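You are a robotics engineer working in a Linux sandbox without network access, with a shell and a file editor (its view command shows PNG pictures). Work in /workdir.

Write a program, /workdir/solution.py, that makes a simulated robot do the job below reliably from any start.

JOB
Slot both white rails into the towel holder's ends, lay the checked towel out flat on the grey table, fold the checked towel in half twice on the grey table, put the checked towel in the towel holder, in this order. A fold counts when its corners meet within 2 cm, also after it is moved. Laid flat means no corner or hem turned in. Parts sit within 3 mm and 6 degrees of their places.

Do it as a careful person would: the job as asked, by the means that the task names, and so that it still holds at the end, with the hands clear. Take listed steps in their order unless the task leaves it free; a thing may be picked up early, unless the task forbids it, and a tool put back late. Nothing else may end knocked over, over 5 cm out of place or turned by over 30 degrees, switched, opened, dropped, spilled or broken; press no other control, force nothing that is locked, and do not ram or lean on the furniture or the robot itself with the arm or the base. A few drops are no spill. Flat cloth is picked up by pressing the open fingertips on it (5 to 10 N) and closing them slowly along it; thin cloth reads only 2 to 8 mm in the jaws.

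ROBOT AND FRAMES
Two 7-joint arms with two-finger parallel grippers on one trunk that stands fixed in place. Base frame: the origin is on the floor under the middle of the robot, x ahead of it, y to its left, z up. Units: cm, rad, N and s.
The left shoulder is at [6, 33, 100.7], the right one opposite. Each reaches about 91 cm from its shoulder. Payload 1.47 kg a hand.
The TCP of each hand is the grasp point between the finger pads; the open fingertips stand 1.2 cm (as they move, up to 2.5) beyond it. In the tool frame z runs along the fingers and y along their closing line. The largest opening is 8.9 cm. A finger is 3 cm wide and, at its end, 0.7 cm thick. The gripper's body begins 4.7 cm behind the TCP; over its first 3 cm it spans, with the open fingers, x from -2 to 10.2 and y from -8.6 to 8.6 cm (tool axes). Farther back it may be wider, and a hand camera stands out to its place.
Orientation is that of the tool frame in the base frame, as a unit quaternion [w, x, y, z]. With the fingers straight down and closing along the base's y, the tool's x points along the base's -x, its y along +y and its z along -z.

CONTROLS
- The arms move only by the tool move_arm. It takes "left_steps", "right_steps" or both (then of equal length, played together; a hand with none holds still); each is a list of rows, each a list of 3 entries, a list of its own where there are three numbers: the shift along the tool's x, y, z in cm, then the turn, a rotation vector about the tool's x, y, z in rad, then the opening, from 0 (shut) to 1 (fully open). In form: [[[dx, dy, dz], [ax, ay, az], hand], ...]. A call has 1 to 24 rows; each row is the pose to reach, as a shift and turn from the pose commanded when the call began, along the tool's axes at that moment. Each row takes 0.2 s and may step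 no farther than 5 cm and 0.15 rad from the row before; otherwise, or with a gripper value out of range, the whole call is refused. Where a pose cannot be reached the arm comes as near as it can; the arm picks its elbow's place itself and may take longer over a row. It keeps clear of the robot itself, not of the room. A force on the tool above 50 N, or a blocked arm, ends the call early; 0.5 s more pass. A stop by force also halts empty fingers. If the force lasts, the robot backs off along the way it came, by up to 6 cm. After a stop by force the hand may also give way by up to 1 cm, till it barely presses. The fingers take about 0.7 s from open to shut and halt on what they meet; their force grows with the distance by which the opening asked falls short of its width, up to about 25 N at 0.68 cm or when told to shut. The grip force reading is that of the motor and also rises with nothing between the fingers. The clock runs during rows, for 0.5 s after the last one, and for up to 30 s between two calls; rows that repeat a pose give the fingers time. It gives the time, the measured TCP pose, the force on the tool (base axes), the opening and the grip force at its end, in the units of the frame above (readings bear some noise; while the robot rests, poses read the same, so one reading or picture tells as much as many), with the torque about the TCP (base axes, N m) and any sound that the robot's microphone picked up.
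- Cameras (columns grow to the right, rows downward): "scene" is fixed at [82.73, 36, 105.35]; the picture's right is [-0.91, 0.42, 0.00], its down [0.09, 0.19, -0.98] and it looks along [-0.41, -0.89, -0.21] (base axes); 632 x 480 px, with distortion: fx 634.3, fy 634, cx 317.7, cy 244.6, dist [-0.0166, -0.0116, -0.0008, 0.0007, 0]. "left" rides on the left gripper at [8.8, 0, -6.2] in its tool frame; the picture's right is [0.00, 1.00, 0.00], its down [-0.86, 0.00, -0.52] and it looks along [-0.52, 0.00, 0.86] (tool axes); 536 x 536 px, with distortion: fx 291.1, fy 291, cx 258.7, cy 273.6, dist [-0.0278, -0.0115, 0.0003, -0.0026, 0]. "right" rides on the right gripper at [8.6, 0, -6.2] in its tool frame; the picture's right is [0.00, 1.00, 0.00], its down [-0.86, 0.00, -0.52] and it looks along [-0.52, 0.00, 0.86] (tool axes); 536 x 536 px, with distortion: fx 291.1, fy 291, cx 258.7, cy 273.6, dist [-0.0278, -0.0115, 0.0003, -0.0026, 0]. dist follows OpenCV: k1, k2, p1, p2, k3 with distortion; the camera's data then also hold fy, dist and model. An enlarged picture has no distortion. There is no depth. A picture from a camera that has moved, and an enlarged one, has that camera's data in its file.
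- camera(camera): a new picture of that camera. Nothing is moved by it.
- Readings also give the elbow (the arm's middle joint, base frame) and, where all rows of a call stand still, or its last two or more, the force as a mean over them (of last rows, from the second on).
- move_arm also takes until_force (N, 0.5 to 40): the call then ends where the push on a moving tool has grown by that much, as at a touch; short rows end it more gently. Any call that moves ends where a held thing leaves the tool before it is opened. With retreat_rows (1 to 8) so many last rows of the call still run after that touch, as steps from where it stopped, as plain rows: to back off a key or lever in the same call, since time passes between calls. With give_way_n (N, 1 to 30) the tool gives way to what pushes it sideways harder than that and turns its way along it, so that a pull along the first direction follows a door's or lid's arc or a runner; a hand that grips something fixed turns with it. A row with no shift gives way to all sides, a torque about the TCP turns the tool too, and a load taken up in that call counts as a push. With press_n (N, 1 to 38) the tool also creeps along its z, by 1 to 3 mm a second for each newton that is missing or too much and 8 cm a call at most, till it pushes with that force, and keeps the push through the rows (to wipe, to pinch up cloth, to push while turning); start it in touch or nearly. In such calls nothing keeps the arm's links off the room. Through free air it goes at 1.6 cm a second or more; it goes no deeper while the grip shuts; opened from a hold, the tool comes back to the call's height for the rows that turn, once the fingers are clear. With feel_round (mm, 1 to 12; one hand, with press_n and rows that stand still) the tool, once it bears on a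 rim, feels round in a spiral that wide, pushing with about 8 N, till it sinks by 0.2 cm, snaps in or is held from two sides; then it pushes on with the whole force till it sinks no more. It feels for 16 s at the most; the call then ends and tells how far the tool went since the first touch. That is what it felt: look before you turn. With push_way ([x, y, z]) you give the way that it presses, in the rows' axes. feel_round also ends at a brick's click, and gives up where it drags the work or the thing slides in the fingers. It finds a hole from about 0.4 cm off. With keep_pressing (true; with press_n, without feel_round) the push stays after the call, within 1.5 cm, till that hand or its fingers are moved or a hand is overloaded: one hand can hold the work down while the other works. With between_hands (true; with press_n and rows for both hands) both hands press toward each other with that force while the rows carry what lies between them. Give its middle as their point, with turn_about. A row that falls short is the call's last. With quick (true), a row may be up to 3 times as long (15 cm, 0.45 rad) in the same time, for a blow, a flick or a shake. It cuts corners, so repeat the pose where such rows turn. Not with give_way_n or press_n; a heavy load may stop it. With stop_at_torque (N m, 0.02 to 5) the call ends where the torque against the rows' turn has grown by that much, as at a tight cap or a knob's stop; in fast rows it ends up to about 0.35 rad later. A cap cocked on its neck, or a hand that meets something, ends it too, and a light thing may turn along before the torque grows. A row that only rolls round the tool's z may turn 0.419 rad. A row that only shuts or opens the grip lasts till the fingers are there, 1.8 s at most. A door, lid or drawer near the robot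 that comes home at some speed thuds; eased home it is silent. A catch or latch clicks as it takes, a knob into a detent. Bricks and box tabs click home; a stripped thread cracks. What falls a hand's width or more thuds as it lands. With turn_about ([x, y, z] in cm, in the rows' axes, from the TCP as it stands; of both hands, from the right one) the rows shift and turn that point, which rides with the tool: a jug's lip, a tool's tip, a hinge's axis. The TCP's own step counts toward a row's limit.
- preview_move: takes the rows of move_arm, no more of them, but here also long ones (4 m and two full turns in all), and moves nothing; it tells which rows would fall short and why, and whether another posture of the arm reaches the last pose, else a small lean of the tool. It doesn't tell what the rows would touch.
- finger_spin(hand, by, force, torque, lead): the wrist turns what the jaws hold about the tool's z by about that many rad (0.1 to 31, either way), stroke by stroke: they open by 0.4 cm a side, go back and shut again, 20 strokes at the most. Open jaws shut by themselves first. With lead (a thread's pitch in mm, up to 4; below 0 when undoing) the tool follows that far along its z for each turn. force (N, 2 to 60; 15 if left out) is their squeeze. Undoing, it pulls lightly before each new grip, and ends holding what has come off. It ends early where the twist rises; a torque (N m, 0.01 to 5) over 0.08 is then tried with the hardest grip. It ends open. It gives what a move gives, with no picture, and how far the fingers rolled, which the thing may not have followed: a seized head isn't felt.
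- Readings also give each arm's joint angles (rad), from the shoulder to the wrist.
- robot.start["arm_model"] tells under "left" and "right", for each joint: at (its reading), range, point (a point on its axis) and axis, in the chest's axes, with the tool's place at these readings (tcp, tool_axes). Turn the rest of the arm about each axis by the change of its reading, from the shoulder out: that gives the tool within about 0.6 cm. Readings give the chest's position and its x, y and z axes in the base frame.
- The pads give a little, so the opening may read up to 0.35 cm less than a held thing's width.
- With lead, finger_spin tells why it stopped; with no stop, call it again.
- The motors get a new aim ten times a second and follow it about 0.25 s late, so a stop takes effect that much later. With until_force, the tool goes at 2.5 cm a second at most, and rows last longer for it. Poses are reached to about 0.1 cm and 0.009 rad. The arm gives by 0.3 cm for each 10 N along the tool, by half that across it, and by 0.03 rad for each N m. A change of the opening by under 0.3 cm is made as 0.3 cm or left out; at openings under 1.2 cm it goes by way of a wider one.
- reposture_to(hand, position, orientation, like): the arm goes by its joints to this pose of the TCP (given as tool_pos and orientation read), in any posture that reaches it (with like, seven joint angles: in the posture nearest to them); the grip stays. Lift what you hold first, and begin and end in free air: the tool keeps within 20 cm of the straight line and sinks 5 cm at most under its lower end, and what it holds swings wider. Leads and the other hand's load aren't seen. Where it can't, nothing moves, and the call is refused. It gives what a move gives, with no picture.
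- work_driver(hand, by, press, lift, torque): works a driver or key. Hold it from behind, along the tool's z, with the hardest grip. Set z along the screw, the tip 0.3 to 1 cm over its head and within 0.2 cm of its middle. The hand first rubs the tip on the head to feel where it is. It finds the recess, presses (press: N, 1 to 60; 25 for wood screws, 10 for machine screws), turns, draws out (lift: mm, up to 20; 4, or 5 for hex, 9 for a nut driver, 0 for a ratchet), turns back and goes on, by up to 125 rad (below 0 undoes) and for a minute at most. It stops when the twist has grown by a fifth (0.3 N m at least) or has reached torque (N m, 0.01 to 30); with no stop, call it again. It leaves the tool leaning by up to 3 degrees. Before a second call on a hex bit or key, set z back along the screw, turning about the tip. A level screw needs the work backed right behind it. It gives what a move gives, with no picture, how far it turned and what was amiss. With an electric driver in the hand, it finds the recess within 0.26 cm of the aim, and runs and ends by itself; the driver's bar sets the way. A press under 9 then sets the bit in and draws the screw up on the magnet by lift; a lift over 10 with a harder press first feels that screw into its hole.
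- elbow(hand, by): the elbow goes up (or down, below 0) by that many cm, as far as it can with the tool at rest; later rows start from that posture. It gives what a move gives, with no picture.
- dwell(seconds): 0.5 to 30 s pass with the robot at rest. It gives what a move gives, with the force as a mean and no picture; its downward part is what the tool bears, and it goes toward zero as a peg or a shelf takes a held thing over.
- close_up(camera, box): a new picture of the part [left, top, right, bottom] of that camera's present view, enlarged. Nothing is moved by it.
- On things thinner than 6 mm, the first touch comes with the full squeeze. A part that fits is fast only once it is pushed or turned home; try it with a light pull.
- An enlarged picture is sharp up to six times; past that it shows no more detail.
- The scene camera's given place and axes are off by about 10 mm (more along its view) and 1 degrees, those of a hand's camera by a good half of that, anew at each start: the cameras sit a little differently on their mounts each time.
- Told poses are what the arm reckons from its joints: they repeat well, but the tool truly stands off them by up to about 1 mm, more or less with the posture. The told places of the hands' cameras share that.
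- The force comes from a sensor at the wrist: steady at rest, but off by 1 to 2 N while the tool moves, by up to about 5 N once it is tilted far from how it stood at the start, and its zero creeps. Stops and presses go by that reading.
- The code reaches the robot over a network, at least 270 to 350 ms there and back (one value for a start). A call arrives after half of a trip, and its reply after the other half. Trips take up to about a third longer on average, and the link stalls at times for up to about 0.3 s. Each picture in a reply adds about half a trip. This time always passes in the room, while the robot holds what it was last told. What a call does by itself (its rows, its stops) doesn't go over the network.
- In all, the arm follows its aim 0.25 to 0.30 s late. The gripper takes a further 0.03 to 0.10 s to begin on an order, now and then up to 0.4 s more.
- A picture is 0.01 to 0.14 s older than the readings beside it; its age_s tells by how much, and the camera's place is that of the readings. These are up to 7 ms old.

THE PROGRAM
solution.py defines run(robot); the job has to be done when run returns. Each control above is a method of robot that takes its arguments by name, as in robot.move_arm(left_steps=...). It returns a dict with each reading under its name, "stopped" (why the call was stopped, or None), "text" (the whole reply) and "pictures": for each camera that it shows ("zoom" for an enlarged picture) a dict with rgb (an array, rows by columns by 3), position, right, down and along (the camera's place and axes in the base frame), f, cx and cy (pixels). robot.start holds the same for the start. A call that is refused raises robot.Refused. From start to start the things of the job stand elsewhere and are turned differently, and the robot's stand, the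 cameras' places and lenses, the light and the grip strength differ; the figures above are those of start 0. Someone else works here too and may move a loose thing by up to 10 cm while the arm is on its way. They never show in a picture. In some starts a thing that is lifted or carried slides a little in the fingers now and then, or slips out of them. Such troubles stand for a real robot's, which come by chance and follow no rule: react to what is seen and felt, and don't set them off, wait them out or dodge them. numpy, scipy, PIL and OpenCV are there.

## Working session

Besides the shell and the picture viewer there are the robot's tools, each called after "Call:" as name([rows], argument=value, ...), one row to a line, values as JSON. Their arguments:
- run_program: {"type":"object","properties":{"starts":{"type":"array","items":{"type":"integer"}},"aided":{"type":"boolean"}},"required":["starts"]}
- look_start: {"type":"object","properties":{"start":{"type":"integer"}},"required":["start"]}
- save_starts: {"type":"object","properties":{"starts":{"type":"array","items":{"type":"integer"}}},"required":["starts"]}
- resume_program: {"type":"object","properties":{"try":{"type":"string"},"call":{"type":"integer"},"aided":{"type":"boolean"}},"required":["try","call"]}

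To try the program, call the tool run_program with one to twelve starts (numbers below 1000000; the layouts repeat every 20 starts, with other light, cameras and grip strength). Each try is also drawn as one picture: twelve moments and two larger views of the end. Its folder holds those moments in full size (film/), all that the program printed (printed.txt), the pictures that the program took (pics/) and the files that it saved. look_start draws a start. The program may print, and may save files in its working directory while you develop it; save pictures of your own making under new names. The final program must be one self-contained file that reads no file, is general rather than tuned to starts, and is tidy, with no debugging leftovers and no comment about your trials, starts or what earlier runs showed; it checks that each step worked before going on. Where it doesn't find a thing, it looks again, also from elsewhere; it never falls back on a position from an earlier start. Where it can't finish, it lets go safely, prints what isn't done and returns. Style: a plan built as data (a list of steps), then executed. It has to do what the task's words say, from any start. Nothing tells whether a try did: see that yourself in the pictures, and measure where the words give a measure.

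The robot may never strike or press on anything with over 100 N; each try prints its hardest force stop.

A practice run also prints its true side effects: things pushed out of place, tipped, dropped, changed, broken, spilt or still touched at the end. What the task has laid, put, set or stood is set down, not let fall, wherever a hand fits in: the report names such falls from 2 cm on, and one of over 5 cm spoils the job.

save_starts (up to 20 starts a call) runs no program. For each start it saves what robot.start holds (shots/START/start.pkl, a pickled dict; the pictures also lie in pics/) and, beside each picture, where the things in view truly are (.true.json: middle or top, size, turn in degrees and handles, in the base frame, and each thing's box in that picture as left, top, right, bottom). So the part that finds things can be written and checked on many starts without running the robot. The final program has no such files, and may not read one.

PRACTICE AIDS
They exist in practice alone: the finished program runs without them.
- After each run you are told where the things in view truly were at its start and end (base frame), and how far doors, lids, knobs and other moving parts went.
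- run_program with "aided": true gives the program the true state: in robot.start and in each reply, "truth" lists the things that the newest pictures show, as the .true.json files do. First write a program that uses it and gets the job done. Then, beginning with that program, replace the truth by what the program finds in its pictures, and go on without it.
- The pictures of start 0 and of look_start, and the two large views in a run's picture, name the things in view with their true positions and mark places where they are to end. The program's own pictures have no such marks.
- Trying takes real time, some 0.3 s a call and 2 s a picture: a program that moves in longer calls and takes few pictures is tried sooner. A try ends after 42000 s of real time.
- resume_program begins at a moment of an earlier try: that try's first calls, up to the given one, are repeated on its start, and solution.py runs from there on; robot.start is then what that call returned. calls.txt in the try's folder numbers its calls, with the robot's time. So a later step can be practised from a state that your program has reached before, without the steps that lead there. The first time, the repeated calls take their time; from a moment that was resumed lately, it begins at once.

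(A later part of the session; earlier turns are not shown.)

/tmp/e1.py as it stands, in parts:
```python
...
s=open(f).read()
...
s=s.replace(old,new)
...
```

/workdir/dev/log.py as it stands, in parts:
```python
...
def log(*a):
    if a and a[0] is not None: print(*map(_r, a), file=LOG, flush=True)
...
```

```bash
cd /workdir; cp tmp/final_B.py solution.py; for s in 402 403 386 387 388 389 390 393 394 396 398 399; do echo "== $s"; grep -E "^(route|proud|spread|TROUBLE|flat\?|scoop \[|turn over|flick|smooth|relay|>>|##|landing)" runs/114_start$s/log.txt | cut -c1-110 | awk '{printf "%s | ", $0} END {print ""}' | sed -E 's/([0-9]\.[0-9]{2})[0-9]+/\1/g' | cut -c1-2200; done; head -5 runs/114_start402/log.txt
```

```text
== 402
flat? [34.32 28.86 32.64 30.73] 1.1 [0.97, 0.44, 0.26, 0.34] [ 30.47  10.41  24.71 -23.42  52.83 -29.92  60.01 | relay [ 56.55 -13.62] -0.23 {'left': 1.7, 'right': 1.7} -11.63 | flat? [46.71 33.41 45.74 33.38] 1.02 [0.25, 0.46, 1.02, 0.71] [ 71.5    3.38  25.35  10.56  21.36 -22.61  66.5 | smooth 1.46 8.54 | flat? [47.43 33.3  47.45 33.33] 0.98 [0.11, 0.21, 0.98, 0.52] [ 79.81   2.02  33.04   9.94  27.88 -22.95  74.6 | smooth -0.23 0.06 | flat? [47.46 33.36 47.43 33.24] 0.96 [0.09, 0.23, 0.96, 0.51] [ 82.86   1.4   36.1    9.5   30.91 -23.46  77.6 | flick left [ 30.91 -23.46] 4.42 [ 34.54 -20.9   74.79] [0. 0.] | flat? [47.41 33.41 47.51 33.47] 0.92 [0.12, 0.14, 0.92, 0.47] [ 81.88   1.12  35.09   8.79  29.81 -24.19  76.6 | landing [49.   -7.69] 56.0 0.6 | spread 0.25 stray white 0.0 [69.1  -8.32] | landing [ 56.   -12.69] 0.0 1.4 | proud 0.08 0.54 lag 0.67 | spread 1.62 stray white 0.0 [63.44 -0.39] | route [ 44.7  -49.69] 71.58 0.65 [ 38.82 -13.14] 0.0 | proud 0.01 0.55 lag 0.47 | spread 1.37 stray white 0.0 [42.97  0.57] | scoop [ 41.49 -20.92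  74.86] 0.86 | proud 0.1 0.75 lag 0 | spread 1.1 stray white 1.88 [ 56.3  -42.14] | 
== 403
flat? [34.08 32.46 33.09 34.21] 1.17 [0.79, 0.33, 0.51, 0.42] [ 27.43  10.8   23.92 -23.09  55.95 -28.29  61.0 | relay [ 58.6  -11.75] -0.14 {'left': 1.7, 'right': 1.7} -11.93 | flat? [47.29 33.6  43.48 32.96] 0.87 [0.87, 0.64, 0.28, 0.67] [ 70.99   7.83  23.7    8.31  24.89 -25.27  68.3 | smooth 3.72 4.16 | flat? [47.8  33.48 47.31 33.35] 0.68 [0.29, 0.51, 0.39, 0.68] [ 76.26   6.86  28.63  10.89  26.51 -22.52  73.6 | landing [49.   -9.87] 12.0 0.6 | spread 0.39 stray white 0.0 [ 62.53 -24.27] | landing [ 56.   -10.87] 0.0 1.4 | proud 0.31 2.7 lag 0 | spread 3.23 stray white 0.41 [60.63  2.83] | TROUBLE Trouble("the towel's corners do not meet") | proud 0.33 2.66 lag 0 | spread 3.2 stray white 0.35 [60.71  2.84] | TROUBLE Trouble("the towel's corners do not meet") | TROUBLE Trouble('the towel does not hang from a corner') | 
== 386
flat? [35.28 33.76 34.85 32.87] 0.8 [0.4, 0.23, 0.6, 0.73] [ 62.62   5.92  27.86  11.96  23.55 -21.53  58.03 - | relay [ 60.36 -10.36] -0.15 {'left': 1.7, 'right': 1.7} -10.98 | flat? [46.01 33.47 45.28 33.19] 0.59 [0.45, 0.33, 0.24, 0.26] [ 66.77   9.63  20.91  13.37  18.58 -20.02  63.7 | flat? [42.94 33.41 42.73 33.33] 0.56 [0.55, 0.33, 0.23, 0.56] [ 63.47  10.01  20.66  13.38  18.53 -19.96  61.1 | smooth 4.47 8.49 | flat? [47.55 33.18 47.33 33.44] 0.52 [0.52, 0.33, 0.41, 0.49] [ 71.84   9.51  24.41  12.97  22.15 -20.14  69.3 | landing [60.   -2.79] 24.0 0.6 | spread 0.16 stray white 0.0 [ 76.22 -13.94] | landing [57.   -8.79] 0.0 1.4 | proud 0.01 0.42 lag 0.83 | spread 1.64 stray white 0.0 [64.08  3.56] | route [ 47.59 -45.81] 70.93 0.65 [42.13 -9.2 ] 0.0 | proud 0.08 0.46 lag 0.51 | spread 1.39 stray white 0.0 [46.27  4.5 ] | scoop [ 44.49 -17.09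  74.62] 1.03 | proud 0.02 0.75 lag 0.09 | spread 1.13 stray white 0.0 [ 58.43 -35.78] | 
== 387
flat? [33.17 29.05 32.85 31.09] 1.48 [0.42, 0.34, 0.29, 0.82] [ 62.59 -26.26  61.43   6.88  32.38   6.48  31.5 | relay [62.05 -9.57] 0.04 {'left': 1.7, 'right': 1.7} -12.1 | flat? [41.78 33.7  40.44 33.19] 1.2 [1.2, 0.28, 0.01, 1.06] [ 75.21   8.78  33.71  13.58  33.85 -20.12  74.07  | smooth 6.76 9.43 | flat? [47.39 33.44 47.46 33.02] 0.45 [0.42, 0.4, 0.29, 0.45] [ 84.37   8.63  37.05  11.4   35.48 -22.01  82.88 | landing [55.   -5.68] 24.0 0.6 | spread 0.33 stray white 0.0 [ 71.51 -16.63] | landing [56.   -2.68] -8.0 1.4 | proud 0.21 0.63 lag 0.28 | spread 1.38 stray white 0.0 [64.63  8.5 ] | route [ 59.07 -47.68] 127.58 -0.35 [ 45.31 -14.37] 3.06 | proud 0.18 0.65 lag 0.19 | spread 1.28 stray white 0.0 [49.36 -0.89] | scoop [ 49.58 -21.64  74.77] 0.8 | proud 0.44 0.86 lag 0.68 | spread 2.08 stray white 0.12 [ 61.22 -33.79] | TROUBLE Trouble("the towel's corners do not meet") | proud 0.48 0.82 lag 0.72 | spread 2.12 stray white 0.08 [ 61.19 -33.88] | TROUBLE Trouble("the towel's corners do not meet") | 
== 388
flat? [33.16 27.5  33.21 32.94] 1.16 [1.11, 0.12, 0.16, 0.48] [ 33.3   28.7   32.57  -4.46  59.49 -10.05  65.6 | relay [62.59  6.13] -0.19 {'left': 1.7, 'right': 1.7} -13.89 | flat? [42.59 33.31 41.67 32.59] 2.12 [1.26, 0.76, 2.12, 0.64] [ 80.33  19.51  39.38  31.18  31.8   -1.26  72.0 | flat? [42.31 33.17 40.66 33.01] 1.99 [0.96, 0.84, 1.99, 0.71] [ 79.74  19.7   39.04  31.3   31.81  -1.07  70.9 | smooth 6.54 9.15 | flat? [46.77 33.26 45.61 32.73] 2.61 [0.66, 0.73, 2.61, 0.45] [ 87.95  17.47  42.93  30.15  35.48  -2.26  79.5 | flick left [35.48 -2.26] 7.72 [42.11  1.75 74.67] [ 0. -0.] | flat? [46.83 33.09 47.43 33.25] 1.79 [0.24, 0.31, 1.79, 0.12] [ 84.47  16.73  38.91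  27.59  31.19  -4.59  77.2 | flick left [31.19 -4.59] 6.09 [36.44 -1.35 74.64] [ 0. -0.] | flat? [46.42 32.98 39.38 32.87] 1.46 [0.32, 0.15, 0.68, 0.08] [ 78.57  15.72  32.95  24.28  33.9   -8.69  72.4 | turn over | relay [75.41 -0.99] -0.19 {'left': 1.7, 'right': 1.7} 0.15 | relay [72.37 -0.27] -0.19 {'left': 1.7, 'right': 1.7} -2.96 | flat? [33.6  27.11 33.19 27.9 ] 1.07 [0.54, 1.02, 1.07, 0.39] [36.41 29.89 30.5  -3.18 57.17 -8.04 63.78 24.49 | relay [60.52  8.41] -0.2 {'left': 1.7, 'right': 1.7} -15.49 | flat? [40.06 33.7  40.58 32.97] 0.9 [0.23, 0.43, 0.43, 0.72] [ 77.25  18.81  38.52  29.08  31.28  -3.83  70.69 | flat? [38.24 33.91 41.89 33.04] 1.03 [0.68, 0.61, 0.77, 1.03] [ 75.43  19.16  38.51  29.13  30.85  -3.91  71.5 | smooth 8.96 11.68 | flat? [47.52 33.33 47.26 33.1 ] 0.52 [0.52, 0.18, 0.31, 0.26] [ 87.02  18.72  39.84  24.43  35.77  -8.65  82.7 | landing [53.   12.49] 20.0 0.6 | spread 0.49 stray white 0.0 [68.39  0.73] | 
== 389
TROUBLE Slipped('stopped in row 9 (right hand): the held thing left the tool; the commanded pose is now the me | flat? [34.37 32.68 37.39 33.03] 0.99 [0.47, 0.4, 0.55, 0.37] [ 59.58   6.72  25.3    9.19  20.08 -23.07  57.34 | relay [58.53 -9.29] -0.07 {'left': 1.7, 'right': 1.7} -14.03 | flat? [46.22 33.42 47.   32.98] 0.73 [0.37, 0.39, 0.37, 0.73] [ 69.1    7.9   23.04  11.75  20.72 -21.59  67.5 | smooth 0.98 4.27 | flat? [47.29 33.35 47.36 32.92] 0.55 [0.29, 0.35, 0.37, 0.55] [ 73.27   7.6   26.09  10.76  24.23 -22.53  71.5 | landing [ 56.   -11.94] 56.0 0.6 | spread 0.42 stray white 0.0 [ 75.53 -12.34] | landing [57.   -6.94] 0.0 1.4 | proud 0.17 1.32 lag 0 | spread 1.59 stray white 0.0 [63.62  4.78] | route [ 41.64 -48.95] 66.24 0.65 [ 39.19 -12.01] 0.0 | proud 0.1 1.33 lag 0 | spread 1.6 stray white 0.0 [43.92  1.07] | scoop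 [ 41.19 -19.98  74.77] 0.68 | proud 0.19 1.45 lag 0 | spread 1.74 stray white 0.0 [ 53.56 -42.78] | 
== 390
TROUBLE Slipped('the towel has left the jaws') | flat? [33.88 31.57 32.69 31.7 ] 2.02 [0.82, 0.23, 0.7, 2.02] [ 28.48   4.21  27.29 -29.64  58.8  -31.58  60.03 | relay [ 59.54 -14.7 ] -0.06 {'left': 4.4, 'right': 1.7} -9.19 | flat? [46.94 33.43 46.08 33.3 ] 0.82 [0.82, 0.69, 0.42, 0.78] [ 70.14   3.08  23.2    3.51  23.99 -29.91  70.0 | smooth 1.12 5.86 | flat? [47.64 33.37 47.4  33.13] 0.49 [0.49, 0.44, 0.43, 0.35] [ 75.64   2.93  28.     3.83  28.05 -29.55  75.4 | landing [ 52.   -12.08] 36.0 0.6 | spread 0.22 stray white 0.02 [ 70.6  -19.35] | landing [54.   -7.08] -16.0 1.4 | proud 0.11 0.81 lag 0.45 | spread 1.6 stray white 0.0 [64.07  2.88] | route [ 56.86 -55.09] -11.71 1.5 [ 79.1  -31.58] 5.75 | proud 0.19 0.77 lag 0.29 | spread 1.47 stray white 0.0 [ 89.61 -22.34] | scoop [ 76.77 -39.38  74.95] 0.83 | proud 0.22 0.96 lag 0.74 | spread 2.06 stray white 0.0 [ 66.36 -64.19] | TROUBLE Trouble("the towel's corners do not meet") | proud 0.27 0.98 lag 0.66 | spread 2.03 stray white 0.0 [ 66.37 -64.2 ] | TROUBLE Trouble("the towel's corners do not meet") | 
== 393
flat? [35.16 23.25 31.54 22.75] 2.23 [1.75, 0.31, 0.1, 2.23] [ 31.39  -4.17  25.27 -38.79  48.19 -42.72  52.92 | relay [ 50.84 -26.26] -0.17 {'left': 4.4, 'right': 4.4} -7.19 | flat? [38.94 33.34 37.7  32.26] 2.25 [2.25, 1.0, 0.05, 1.32] [ 63.04  -7.77  24.33  -3.48  23.74 -36.82  61.31 | smooth 9.5 7.98 | flat? [46.18 33.6  47.34 32.4 ] 1.33 [1.33, 0.53, 0.08, 0.55] [ 74.04  -9.49  28.39  -2.52  24.5  -35.89  71.4 | smooth 1.02 -3.19 | flat? [46.55 33.57 47.55 32.45] 1.23 [1.23, 0.54, 0.13, 0.53] [ 77.25  -9.88  31.22  -2.93  27.35 -36.28  74.5 | flick right [77.25 -9.88] 4.96 [ 73.37 -12.93  74.56] [-0.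  0.] | flat? [46.53 33.43 47.59 32.77] 1.47 [1.47, 0.45, 0.09, 0.62] [ 77.31  -9.61  31.24  -3.02  27.39 -36.23  74.6 | flick right [77.31 -9.61] 5.44 [ 73.03 -12.94  74.69] [ 0. -0.] | flat? [47.09 33.2  47.34 33.19] 1.09 [1.09, 0.4, 0.03, 0.58] [ 77.99  -9.26  31.3   -3.12  27.6  -36.11  74.54 | turn over | relay [ 76.35 -25.69] -0.12 {'left': 4.4, 'right': 1.7} 11.41 | relay [ 61.21 -23.95] -0.12 {'left': 1.7, 'right': 1.7} -3.14 | flat? [34.15 23.25 33.08 26.08] 0.97 [0.31, 0.15, 0.28, 0.97] [ 28.63  -5.1   25.18 -39.08  48.35 -41.12  54.4 | relay [ 51.51 -24.64] -0.17 {'left': 1.7, 'right': 1.7} -9.5 | flat? [38.24 33.37 38.26 33.4 ] 1.01 [0.13, 0.26, 0.42, 1.01] [ 63.07  -8.5   24.83  -7.93  23.71 -41.28  61.9 | flat? [33.52 34.92 33.76 34.46] 1.53 [0.5, 0.59, 1.22, 0.3] [ 24.49  -7.85  23.21 -41.35  58.12 -42.02  58.95  | smooth 13.68 10.77 | flat? [37.53 32.54 42.18 33.79] 1.84 [0.09, 0.82, 0.78, 1.84] [ 73.39  -8.47  36.26  -3.    30.32 -35.    71.8 | flick left [36.26 -3.  ] 4.13 [38.68 -6.35 74.64] [ 0.   -0.01] | flick right [ 71.88 -42.23] 6.19 [ 67.99 -37.4   74.68] [-0.  0.] | flat? [37.57 33.52 41.59 33.23] 1.62 [0.08, 0.66, 0.74, 1.62] [ 76.41 -14.04  39.71  -6.    32.67 -38.77  73.4 | flick right [ 73.41 -47.13] 5.74 [ 69.88 -42.46  74.65] [-0.  0.] | flat? [38.12 33.85 40.53 33.23] 1.13 [0.07, 0.62, 0.85, 0.2] [ 78.58 -16.96  41.63  -7.64  33.93 -40.6   73.4  | turn over | relay [ 75.96 -32.93] -0.18 {'left': 1.7, 'right': 1.7} 14.72 | TROUBLE Trouble("the towel's far hem does not lie open") | 
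== 394
TROUBLE Slipped('stopped in row 4 (right hand): the held thing left the tool; the commanded pose is now the me | flat? [36.64 32.11 34.79 33.27] 1.21 [1.21, 0.36, 0.28, 0.88] [ 62.31  18.28  25.67  18.44  27.7  -13.6   62.4 | relay [62.44  2.13] -0.0 {'left': 4.4, 'right': 1.7} -14.43 | flat? [46.39 33.19 46.14 33.29] 1.64 [1.64, 0.2, 0.31, 0.87] [ 72.04  19.76  25.65  20.48  25.99 -12.71  72.13 | smooth 1.06 4.78 | flat? [47.39 33.12 47.1  33.23] 1.41 [1.41, 0.25, 0.3, 0.59] [ 76.5   19.69  29.12  20.79  29.21 -12.33  76.3  | smooth 0.1 0.22 | flat? [47.25 33.12 47.09 33.24] 1.32 [1.32, 0.27, 0.28, 0.63] [ 79.26  19.69  32.02  20.81  32.12 -12.31  79.1 | flat? [47.27 33.12 47.07 33.26] 1.34 [1.34, 0.27, 0.29, 0.65] [ 79.28  19.73  32.02  20.83  32.14 -12.29  79.1 | flat? [47.26 33.12 47.07 33.27] 1.35 [1.35, 0.22, 0.33, 0.58] [ 79.28  19.73  32.03  20.8   32.13 -12.32  79.1 | turn over | relay [79.23  3.45] -0.0 {'left': 4.4, 'right': 1.7} 1.87 | relay [74.39  3.3 ] -0.01 {'left': 4.4, 'right': 1.7} -2.84 | flat? [37.2  33.9  36.77 32.72] 0.43 [0.24, 0.17, 0.36, 0.24] [ 65.14  21.71  27.95  21.83  27.81 -12.07  64.5 | relay [64.83  5.89] -0.01 {'left': 1.7, 'right': 1.7} -10.89 | TROUBLE Slipped('stopped in row 3 (left hand): the held thing left the tool; the commanded pose is now the mea | 
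== 396
TROUBLE Trouble('no corner lies next to the held one') | flat? [33.11 31.9  32.99 31.98] 0.94 [0.39, 0.54, 0.94, 0.07] [ 58.47 -27.19  54.24   5.65  22.61   1.48  26.7 | relay [ 56.33 -10.47] 0.13 {'left': 1.7, 'right': 1.7} -17.36 | flat? [46.07 33.55 45.29 32.95] 0.78 [0.41, 0.33, 0.17, 0.48] [ 67.55   5.44  21.69   1.13  25.16 -32.24  70.1 | flat? [43.49 33.37 43.19 33.02] 0.88 [0.67, 0.26, 0.25, 0.15] [ 64.74   5.21  21.45   1.04  24.51 -32.19  67.4 | smooth 4.01 6.7 | flat? [47.7  33.27 47.08 33.25] 0.53 [0.53, 0.3, 0.1, 0.25] [ 71.13   5.89  23.66   1.19  27.1  -31.9   73.95  | landing [ 52.   -12.21] 36.0 0.6 | spread 0.45 stray white 0.0 [ 70.   -19.45] | landing [56.   -3.21] -8.0 1.4 | proud 0.67 1.17 lag 0.02 | spread 1.78 stray white 0.0 [63.96  7.75] | route [ 44.62 -53.21] 2.9 0.65 [ 76.53 -34.45] 0.0 | proud 0.68 0.95 lag 0 | spread 1.62 stray white 0.0 [ 89.86 -33.18] | scoop [ 69.82 -39.82  74.46] 1.08 | proud 1.71 1.37 lag 0 | spread 2.61 stray white 0.02 [ 55.74 -60.3 ] | TROUBLE Trouble("the towel's corners do not meet") | proud 1.78 1.33 lag 0 | spread 2.63 stray white 0.04 [ 55.73 -60.31] | TROUBLE Trouble("the towel's corners do not meet") | 
== 398
TROUBLE Trouble('no corner lies next to the held one') | flat? [30.53 29.07 34.77 26.54] 2.39 [0.67, 0.19, 0.97, 0.79] [ 56.77   0.43  26.25  -0.44  26.84 -29.5   61.4 | TROUBLE Trouble("the towel's far hem does not lie open") | flat? [36.15 33.01 36.79 32.76] 1.35 [0.16, 0.78, 1.35, 0.38] [ 63.99   8.47  27.92   5.98  29.81 -26.97  66.5 | relay [65.26 -7.53] 0.07 {'left': 1.7, 'right': 1.7} -10.47 | flat? [46.3  33.45 46.45 33.09] 0.62 [0.44, 0.56, 0.46, 0.62] [ 71.82   8.4   25.62   5.3   28.06 -28.06  74.3 | smooth 0.9 4.63 | flat? [47.57 33.41 47.25 33.04] 0.53 [0.36, 0.53, 0.4, 0.48] [ 76.42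   8.78  28.98   5.31  31.63 -27.99  78.73 | landing [ 51.  -11.1] 36.0 0.6 | spread 0.33 stray white 0.0 [ 69.25 -18.32] | landing [56.  -5.1] -4.0 1.4 | proud 0.0 0.91 lag 0.31 | spread 1.45 stray white 0.0 [63.83  6.53] | route [ 50.87 -50.08] 30.79 0.65 [ 70.3  -18.57] 0.0 | proud 0.11 0.87 lag 0.24 | spread 1.42 stray white 0.0 [ 81.67 -10.49] | scoop [ 67.17 -26.07  74.68] 0.84 | 
== 399
flat? [37.13 32.99 35.22 32.49] 2.62 [2.62, 0.56, 0.4, 0.46] [ 64.41  15.15  27.64  20.35  27.03 -12.64  61.95 | relay [63.46 -0.78] -0.12 {'left': 4.4, 'right': 1.7} -11.69 | flat? [42.57 33.42 46.51 33.17] 1.11 [0.09, 0.39, 0.38, 1.11] [ 74.66  16.51  32.74  23.89  27.31  -9.08  73.2 | smooth 4.63 3.74 | flat? [43.83 33.43 48.13 33.32] 1.15 [0.44, 0.32, 0.39, 1.15] [ 79.92  16.22  36.5   22.14  32.23 -11.02  79.9 | smooth 3.37 -2.11 | flat? [44.11 33.44 47.92 33.28] 0.88 [0.12, 0.27, 0.4, 0.88] [ 85.18  16.18  41.41  21.65  37.43 -11.55  85.04 | flat? [44.12 33.46 47.92 33.3 ] 0.86 [0.19, 0.29, 0.45, 0.86] [ 85.19  16.24  41.41  21.7   37.42 -11.52  85.0 | flat? [44.12 33.46 47.93 33.31] 0.85 [0.17, 0.26, 0.42, 0.85] [ 85.18  16.23  41.4   21.7   37.43 -11.52  85.0 | turn over | relay [85.12 -0.45] -0.01 {'left': 1.7, 'right': 1.7} 6.9 | relay [75.8  -0.67] -0.13 {'left': 1.7, 'right': 1.7} -0.44 | flat? [33.8  33.55 32.92 33.98] 0.47 [0.06, 0.25, 0.21, 0.28] [ 29.    20.38  26.35 -13.32  59.84 -15.26  62.8 | relay [61.32  1.1 ] -0.1 {'left': 1.7, 'right': 1.7} -15.25 | flat? [44.83 33.72 45.68 32.64] 0.65 [0.34, 0.32, 0.53, 0.65] [ 74.57  16.02  29.91  19.91  26.94 -13.68  72.5 | flat? [42.78 33.71 42.17 32.82] 0.76 [0.76, 0.39, 0.6, 0.47] [ 72.58  16.02  29.98  19.96  26.93 -13.62  68.99 | smooth 5.03 6.88 | flat? [47.29 33.56 47.25 32.95] 0.5 [0.49, 0.31, 0.5, 0.46] [ 79.06  15.21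  32.    19.87  28.56 -13.51  75.64  | landing [53.   -3.57] 52.0 0.6 | spread 0.57 stray white 0.0 [72.27 -5.55] | landing [56.   -2.57] -8.0 1.4 | proud 0.32 2.21 lag 0.15 | spread 2.65 stray white 0.0 [62.88  8.58] | TROUBLE Trouble("the towel's corners do not meet") | proud 0.33 2.27 lag 0 | spread 2.73 stray white 0.0 [62.86  8.59] | TROUBLE Trouble("the towel's corners do not meet") | 
STEP take the hands aside 0.0
STEP calibrate the camera 6.6
  spotted 0.81 1.4
  spotted 0.7 1.4
calibrated [ 0.    0.    0.   -0.38  0.01  0.4 ] [0.97, 1.0, 1.0] [ 44.55 -49.72  74.  ] 71.52
```

```bash
cd /workdir; for s in 403 399 388 402 389; do echo "== $s"; awk '/STEP see that the first fold/{f=1} /STEP look at the holder again/{f=0} f' runs/114_start$s/log.txt | grep -v -E "^(hover|laid|left)" | sed -E 's/([0-9]\.[0-9]{2})[0-9]+/\1/g; s/array//g; s/  +/ /g' | cut -c1-190 | head -22; done
```

```text
== 403
STEP see that the first fold meets 442.4
cloth [ 47.96 -10.2 ] 798.05 [0.3, 0.3, 0.4, 0.5]
spread 0.39 stray white 0.0 [ 62.53 -24.27]
folded [33.86 23.59 33.25 23.53] 0.43 [33.98, 23.07] [ 62.86 -24.45 56.1 8.72 33.05 3.73 39.74 -28.84]
 TRUTH [[3.5, -16.6, 0.4], [-3.3, 16.2, 0.3], [-3.5, 16.6, 0.1], [3.4, -16.1, 0.1]] [59.33 -7.48] 0.51 74.8 pairs [ 0.6 0.5 33.5 33.4 33.9 33. ]
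STEP pinch its new middle 448.9
crease [ 47.55 -10.29] -78.53 skew 1.62
pinch [['right', ([ 37.45, -12.5 , 74.56]), 0.41, 0.1]]
 moved 467.3 [['right', ([ 37.87, -12.23, 78.29]), 0.41]]
pinch [['left', ([57.67, -8.11, 74.5 ]), 0.27, 0.2]]
pinch [['left', ([57.56, -7.69, 74.52]), 0.27, 0.1]]
pinch [['left', ([57.8 , -8.44, 74.54]), 0.43, 2.5]]
STEP fold it in half again 533.1
spot [ 56. -10.87] 0.0 2.6 [4.0, 5.02, 2.5] [78. 71. 54. 44. 49.]
spot [54. -9.87] -8.0 3.74 [4.12, 6.8, 2.0] [78. 67. 52. 41. 47.]
spot [ 60. -10.87] 0.0 5.35 [4.0, 5.0, 2.5] [81. 75. 57. 48. 53.]
spot [ 58. -10.87] -8.0 5.68 [4.0, 5.02, 2.5] [82. 71. 56. 45. 51.]
spot [ 52. -10.87] 0.0 6.75 [4.0, 5.85, 2.5] [74. 67. 51. 40. 45.]
spot [ 59. -10.87] 8.0 9.53 [3.5, 4.5, 2.0] [78. 76. 56. 48. 52.]
spot [ 55. -10.87] 8.0 10.39 [4.0, 5.0, 1.5] [74. 72. 53. 44. 49.]
spot [ 51. -10.87] 8.0 11.54 [4.5, 5.59, 1.8] [71. 68. 50. 40. 45.]
spot [64. -9.87] 4.0 13.03 [4.5, 5.5, 1.5] [83. 80. 60. 52. 57.]
== 399
STEP see that the first fold meets 661.6
cloth [52.36 -4.32] 782.51 [0.2, 0.3, 0.4, 0.5]
spread 0.57 stray white 0.0 [72.27 -5.55]
folded [33.74 23.25 33.64 22.89] 0.64 [33.95, 23.22] [ 72.81 -5.73 46.3 15.15 31.89 -3.11 58.54 -23.63]
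 TRUTH [[13.2, -8.9, 0.2], [-12.3, 5.1, 0.1], [-13.5, 12.0, 0.2], [12.5, -8.2, 0.5]] [59.88 2.9 ] 0.52 74.8 pairs [ 1. 7. 29.1 32.9 33.9 28.1]
STEP pinch its new middle 669.1
crease [52.14 -4.64] -38.42 skew 8.95
pinch [['right', ([ 46.02, -12.61, 74.6 ]), 0.32, 1.2]]
pinch [['right', ([ 46.29, -12.82, 74.71]), 0.44, 0.2]]
 moved 712.3 [['right', ([ 46.11, -12.22, 78.26]), 0.44]]
pinch [['left', ([58.41, 3.39, 74.56]), 0.24, 0.5]]
pinch [['left', ([57.9 , 3.7 , 74.61]), 1.21, 1.2]]
pinch [['left', ([58.64, 3.15, 74.69]), 0.41, 2.1]]
STEP fold it in half again 770.9
spot [56. -2.57] -8.0 0.0 [6.4, 6.32, 4.0] [77. 71. 50. 46. 48.]
spot [59. 0.43] 0.0 0.04 [10.61, 7.52, 2.5] [76. 77. 50. 51. 51.]
spot [58. -3.57] 0.0 0.09 [6.8, 3.54, 6.5] [77. 75. 51. 48. 50.]
spot [55. -3.57] -16.0 0.28 [5.59, 6.58, 2.69] [78. 67. 51. 44. 47.]
spot [58. -0.57] 8.0 0.66 [9.6, 4.0, 4.47] [73. 77. 49. 50. 50.]
spot [54. -2.57] 0.0 1.14 [5.15, 4.5, 5.5] [73. 71. 47. 45. 46.]
spot [60. -1.57] -8.0 1.55 [9.55, 7.91, 2.24] [80. 75. 53. 50. 52.]
spot [53. -4.57] -24.0 1.85 [4.92, 5.85, 2.24] [78. 62. 50. 42. 46.]
== 388
STEP see that the first fold meets 792.6
cloth [52. 12.3] 798.43 [0.4, 0.4, 0.7, 0.7]
spread 0.49 stray white 0.0 [68.39 0.73]
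folded [33.83 23.6 33.52 23.39] 0.48 [33.91, 23.36] [68.8 0.46 57.27 32.26 35.19 23.93 46.81 -7.5 ]
 TRUTH [[6.0, -16.0, 0.2], [-5.5, 15.5, 0.1], [-5.7, 15.9, 0.2], [5.3, -15.4, 1.1]] [62.92 16.2 ] 0.52 75.1 pairs [ 1.3 0.5 33.5 33.2 34. 32.7]
STEP pinch its new middle 800.1
crease [51.64 12.15] -69.71 skew -3.08
pinch [['right', ([42.01, 8.39, 74.5 ]), 0.37, 0.6]]
 moved 818.5 [['right', ([42.35, 8.77, 78.35]), 0.37]]
pinch [['left', ([61.46, 15.93, 74.89]), 0.31, 4.2]]
pinch [['left', ([61.15, 16.36, 74.65]), 1.21, 1.5]]
pinch [['left', ([61.47, 15.62, 74.73]), 0.4, 2.6]]
== 402
STEP see that the first fold meets 555.8
cloth [48.73 -8.52] 789.17 [0.3, 0.4, 0.6, 0.7]
spread 0.25 stray white 0.0 [69.1 -8.32]
folded [33.44 23.18 33.56 23.49] 0.46 [33.8, 22.97] [ 69.2 -8.09 41.33 10.4 28.27 -8.75 56.06 -27.56]
 TRUTH [[13.8, -9.6, 1.5], [-13.5, 9.5, 0.3], [-13.5, 9.6, 0.1], [13.2, -9.6, 1.1]] [54.75 1.15] 0.52 75.5 pairs [ 0.7 0.2 33.5 33. 33.5 32.9]
STEP pinch its new middle 562.2
crease [48.49 -8.83] -34.17 skew 5.73
pinch [['right', ([ 42.95, -17.42, 74.59]), 0.43, -0.8]]
 moved 582.7 [['right', ([ 42.91, -16.92, 78.35]), 0.43]]
pinch [['left', ([54.16, -0.25, 74.62]), 0.65, -0.6]]
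STEP fold it in half again 603.9
spot [ 56. -12.69] 0.0 2.1 [5.22, 4.0, 2.24] [79. 71. 55. 43. 50.]
spot [ 56. -11.69] -8.0 3.1 [6.8, 7.0, 2.24] [81. 69. 55. 43. 49.]
spot [ 60. -12.69] 0.0 5.46 [6.5, 4.03, 2.0] [82. 75. 58. 47. 54.]
spot [ 52. -11.69] 0.0 5.79 [4.92, 5.0, 2.0] [75. 67. 51. 40. 46.]
spot [ 54. -10.69] -16.0 5.84 [8.08, 9.12, 1.8] [80. 65. 54. 40. 47.]
spot [ 52. -10.69] -8.0 6.0 [6.5, 7.5, 2.0] [77. 65. 51. 39. 45.]
spot [ 53. -10.69] -24.0 8.87 [6.96, 9.19, 2.06] [81. 61. 54. 39. 46.]
spot [ 60. -12.69] -8.0 9.48 [7.16, 6.52, 2.5] [85. 73. 59. 46. 53.]
spot [ 58. -11.69] -16.0 9.71 [8.38, 9.34, 1.8] [84. 69. 57. 44. 51.]
spot [ 56. -12.69] 8.0 10.2 [4.92, 1.5, 2.0] [76. 72. 55. 44. 50.]
spot [ 54. -14.69] -12.0 10.65 [3.81, 4.53, 5.59] [81. 66. 56. 39. 48.]
== 389
STEP see that the first fold meets 506.6
cloth [ 55.49 -12.72] 791.7 [0.2, 0.3, 0.4, 0.6]
spread 0.42 stray white 0.0 [ 75.53 -12.34]
folded [33.48 23.43 33.46 23.47] 0.45 [33.8, 22.93] [ 75.94 -12.27 48.09 6.32 35.05 -13.15 62.85 -31.75]
 TRUTH [[13.6, -9.7, 1.1], [-13.6, 9.4, 0.2], [-13.8, 9.3, 0.1], [13.7, -9.1, 0.6]] [61.85 -3.33] 0.52 75.1 pairs [ 0.8 0.3 33.2 33.2 33.4 33. ]
STEP pinch its new middle 514.6
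crease [ 55.26 -13.04] -33.86 skew 1.93
pinch [['right', ([ 49.72, -21.8 , 74.69]), 0.31, 1.5]]
pinch [['right', ([ 49.85, -21.87, 74.63]), 0.48, 0.3]]
 moved 553.0 [['right', ([ 49.73, -21.18, 78.3 ]), 0.48]]
pinch [['left', ([60.91, -4.35, 74.48]), 0.51, 0.4]]
STEP fold it in half again 565.8
spot [57. -6.94] 0.0 0.15 [11.0, 9.0, 2.0] [77. 73. 52. 46. 49.]
spot [ 56. -10.94] 0.0 1.04 [7.16, 5.0, 6.0] [78. 71. 54. 44. 49.]
spot [56. -8.94] -8.0 1.28 [9.39, 9.06, 2.5] [79. 69. 53. 43. 49.]
spot [53. -6.94] 0.0 1.63 [9.62, 9.0, 2.0] [73. 69. 49. 42. 46.]
spot [61. -6.94] 4.0 2.0 [11.0, 8.28, 2.0] [80. 78. 55. 50. 54.]
spot [57. -7.94] 8.0 3.77 [10.06, 5.52, 2.5] [75. 74. 53. 47. 50.]
spot [ 60. -10.94] 0.0 3.81 [8.73, 5.22, 6.0] [81. 75. 57. 48. 53.]
spot [ 55. -12.94] -8.0 4.15 [5.39, 5.0, 6.5] [80. 68. 55. 41. 49.]
spot [52. -7.94] -8.0 4.34 [8.73, 9.51, 2.0] [75. 66. 50. 40. 45.]
spot [53. -7.94] 8.0 4.76 [8.5, 5.52, 2.5] [71. 71. 50. 43. 46.]
```

```bash
cd /workdir/dev; cat > y14.py <<'EOF'
import glob,re,numpy as np,math
num=lambda s:[float(x) for x in re.findall(r'-?\d+\.?\d*(?:e-?\d+)?',s.replace('float64',''))]
rows=[]
for f in sorted(sum((glob.glob(f'/workdir/runs/{r}_start*/log.txt') for r in ('091','094','102','105','111','114')),[])):
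    L=open(f).read().splitlines(); C=None; cur=None
    for i,l in enumerate(L):
        if 'TRUTH' in l:
            v=num(l)
            if len(v)>=14: C=np.array(v[:12]).reshape(4,3)[:,:2]+v[12:14]; Z=np.array(v[:12]).reshape(4,3)[:,2]; pairs=v[-6:]
            if cur and cur.get('folded') and 'res' not in cur: cur['res']=max(pairs)
        if l.startswith('STEP pinch its new middle'): cur=dict(run=f.split('/')[3],C=C,Z=Z,p=[]); rows.append(cur)
        elif l.startswith('STEP fold it in half again') and cur: cur['folded']=True
        elif l.startswith('STEP take the towel'): cur=None
        if cur is None: continue
        if l.startswith('crease') and 'c' not in cur: v=num(l); cur['c']=np.array(v[:2]); cur['a']=math.radians(v[2])
        if l.startswith('pinch') and not cur.get('folded'): v=num(l); cur['p'].append(('L' if 'left' in l else 'R',np.array(v[:2]),v[3]))
        if l.startswith('proud') and 'proud' not in cur: cur['proud']=num(l)
out=[]
for r in rows:
    if 'c' not in r or r['C'] is None: continue
    h=np.array([math.cos(r['a']),math.sin(r['a'])]); C=r['C']
    # hems: pairs of own corners 33 apart, (0,1) and (2,3)
    m=[(C[0]+C[1])/2,(C[2]+C[3])/2]; top=int(r['Z'][2:].sum()>r['Z'][:2].sum())
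    T,Lo=m[top],m[1-top]; s=(T-Lo)@h
    txt=' '.join(('R%.2f'%w if k=='R' else 'L[T%+.2f L%+.2f]%.2f'%((p-T)@h,(p-Lo)@h,w)) for k,p,w in r['p'])
    first=[(p-Lo)@h for k,p,w in r['p'] if k=='L']
    out.append((first[0] if first else 9,'%s s%+.2f %s -> %s %s'%(r['run'].replace('_start',' '),s,txt,r.get('res'),np.round(r.get('proud',[]),1))))
for o in sorted(out): print(o[1])
EOF
python3 y14.py
```

```text
114 399 s-3.11 R0.32 R0.44 L[T+0.12 L-2.99]0.24 L[T-0.48 L-3.58]1.21 L[T+0.45 L-2.66]0.41 -> 4.4 [0.3 2.2 0.2]
105 339 s-2.18 R0.36 L[T+0.62 L-1.56]1.27 L[T+0.99 L-1.19]1.27 L[T+0.35 L-1.83]0.48 -> 2.8 [0.6 2.6 0. ]
105 346 s-1.09 R0.41 L[T-0.19 L-1.28]0.24 L[T-0.58 L-1.67]0.24 L[T+0.17 L-0.92]1.28 -> None []
105 340 s-1.25 R0.40 L[T-0.03 L-1.28]0.53 -> 2.2 []
105 346 s-1.72 R0.41 L[T+0.54 L-1.19]1.24 L[T+0.98 L-0.74]1.12 L[T+0.21 L-1.52]0.36 -> 3.2 []
091 308 s-1.29 R0.37 L[T+0.13 L-1.16]0.41 -> 3.4 []
091 304 s-1.27 R0.40 L[T+0.38 L-0.89]0.47 -> 3.1 []
114 396 s-0.41 R0.36 L[T-0.16 L-0.58]0.72 -> 2.0 [0.7 1.2 0. ]
114 388 s-0.63 R0.37 L[T+0.05 L-0.57]0.31 L[T-0.46 L-1.09]1.21 L[T+0.35 L-0.28]0.40 -> None []
111 364 s-0.29 R0.43 L[T-0.07 L-0.36]0.29 L[T-0.64 L-0.94]0.29 L[T+0.53 L+0.23]0.32 -> None []
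111 366 s+0.24 R0.35 L[T-0.60 L-0.36]0.47 -> 1.3 [0.3 1.  0. ]
102 329 s+0.55 R0.20 R0.41 L[T-0.89 L-0.34]1.28 L[T-1.37 L-0.81]1.24 L[T-0.44 L+0.12]1.21 -> None []
094 321 s-0.16 R0.39 L[T-0.16 L-0.32]0.64 -> 3.8 []
114 398 s-0.26 R0.42 L[T-0.05 L-0.31]0.46 -> 1.2 [0.  0.9 0.3]
105 338 s-0.71 R0.40 L[T+0.40 L-0.31]0.28 L[T+0.02 L-0.69]1.24 L[T+0.85 L+0.13]0.40 -> 4.7 [0.9 3.5 0. ]
102 330 s+0.48 R0.19 R0.35 L[T-0.77 L-0.28]0.51 -> 2.4 [0.1 1.2 0.4]
091 303 s+0.25 R0.36 L[T-0.48 L-0.22]0.48 -> 3.0 []
105 345 s+0.21 R0.36 L[T-0.39 L-0.19]0.53 -> 1.9 [0.1 0.8 0.2]
091 307 s-0.29 R0.41 L[T+0.12 L-0.17]0.61 -> 3.6 []
114 387 s+0.04 R0.45 L[T-0.18 L-0.14]0.61 -> 1.1 [0.2 0.6 0.3]
102 324 s+0.28 R0.36 L[T-0.40 L-0.12]0.68 -> 2.4 [-0.   0.6  0.7]
114 389 s+0.18 R0.31 R0.48 L[T-0.30 L-0.12]0.51 -> 1.9 [0.2 1.3 0. ]
105 344 s+0.19 R0.44 L[T-0.28 L-0.09]0.56 -> 2.0 [0.2 0.8 0.5]
111 364 s-0.67 R0.43 L[T+0.61 L-0.06]1.30 L[T+0.96 L+0.29]1.22 L[T+0.10 L-0.57]0.40 -> None []
102 334 s+0.29 R0.24 R0.41 L[T-0.35 L-0.06]0.69 -> 1.5 [0.2 1.  0.3]
111 367 s+0.33 R0.36 L[T-0.39 L-0.05]0.52 -> 1.5 [0.  1.  0.1]
111 361 s+0.94 R0.41 L[T-0.99 L-0.05]1.27 L[T-0.67 L+0.26]1.27 L[T-1.45 L-0.51]0.43 -> None []
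114 390 s+0.49 R0.35 L[T-0.54 L-0.04]0.64 -> 1.8 [0.1 0.8 0.4]
094 323 s+0.15 R0.40 L[T-0.16 L-0.01]0.52 -> 2.7 []
102 325 s+0.34 R0.20 R0.39 L[T-0.34 L+0.00]0.53 -> 3.1 [0.1 0.8 0.3]
105 337 s+0.23 R0.36 L[T-0.19 L+0.03]0.43 -> 2.9 [0. 1. 0.]
111 361 s+0.48 R0.35 L[T-0.41 L+0.07]1.27 L[T-0.03 L+0.46]1.27 L[T-0.73 L-0.24]1.24 -> None []
102 332 s+0.75 R0.40 L[T-0.67 L+0.07]0.64 -> 1.6 [0.1 0.6 0.7]
094 315 s+0.08 R0.41 L[T+0.01 L+0.09]0.56 -> 2.3 []
091 309 s+0.28 R0.36 L[T-0.19 L+0.09]0.41 -> 2.3 []
094 316 s+0.46 R0.36 L[T-0.33 L+0.13]0.60 -> 3.4 []
105 341 s+0.62 R0.40 L[T-0.49 L+0.14]0.48 -> 1.7 [0.1 0.9 0.6]
105 343 s+0.42 R0.36 L[T-0.27 L+0.15]0.60 -> 2.2 [0.1 0.6 0.4]
102 327 s+0.54 R0.40 L[T-0.39 L+0.15]0.60 -> 2.9 [0.1 0.7 0.5]
091 301 s+0.34 R0.36 L[T-0.18 L+0.16]0.56 -> 4.3 []
094 317 s+0.30 R0.36 L[T-0.13 L+0.16]0.57 -> 2.7 []
105 339 s+0.44 R0.36 L[T-0.22 L+0.22]0.43 -> 1.8 [0.1 0.7 0.9]
091 306 s+0.29 R0.38 L[T-0.05 L+0.24]0.61 -> 3.7 []
105 342 s+0.14 R0.35 L[T+0.11 L+0.25]0.51 -> 4.1 [-0.1  0.4  0.5]
114 386 s+0.61 R0.39 L[T-0.32 L+0.29]0.60 -> 1.0 [0.  0.4 0.8]
094 312 s+0.09 R0.38 L[T+0.27 L+0.35]0.63 -> 3.8 []
111 370 s+0.44 R0.41 L[T-0.08 L+0.36]0.43 -> 1.4 [0.  0.6 0.5]
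091 300 s+0.51 R0.35 L[T-0.13 L+0.38]0.45 -> 1.7 []
091 311 s+0.39 R0.40 L[T+0.02 L+0.41]0.56 -> 3.1 []
114 402 s+0.28 R0.43 L[T+0.15 L+0.42]0.65 -> 1.9 [0.1 0.5 0.7]
105 347 s+0.69 R0.40 L[T-0.26 L+0.44]0.60 -> 1.3 [0.  1.1 0. ]
102 335 s+0.34 R0.40 L[T+0.14 L+0.47]0.40 -> 4.2 [0.3 1.9 0. ]
094 313 s+0.59 R0.35 L[T-0.09 L+0.50]0.24 L[T+0.06 L+0.65]0.38 -> 4.3 []
114 403 s+0.47 R0.41 L[T+0.07 L+0.54]0.27 L[T-0.36 L+0.11]0.27 L[T+0.42 L+0.89]0.43 -> 3.1 [0.3 2.7 0. ]
094 312 s+0.51 R0.38 L[T+0.08 L+0.59]0.49 -> 1.8 []
094 319 s+0.66 R0.41 L[T+0.02 L+0.69]0.48 -> 1.8 []
094 314 s+0.60 R0.38 L[T+0.11 L+0.70]0.38 -> 1.9 []
094 320 s+0.60 R0.36 L[T+0.16 L+0.77]0.28 L[T+0.17 L+0.78]0.44 -> 3.3 []
091 302 s+1.53 R0.36 L[T-0.48 L+1.05]0.36 -> 4.5 []
091 302 s+1.10 R0.28 R0.44 L[T+0.11 L+1.21]1.12 L[T-0.01 L+1.09]1.24 L[T+0.02 L+1.12]1.08 -> None []
094 322 s+1.12 R0.36 L[T+0.25 L+1.36]0.29 L[T+0.12 L+1.24]0.47 -> 7.7 []
094 318 s+2.15 R0.38 L[T+0.01 L+2.16]0.38 -> 5.0 []
```

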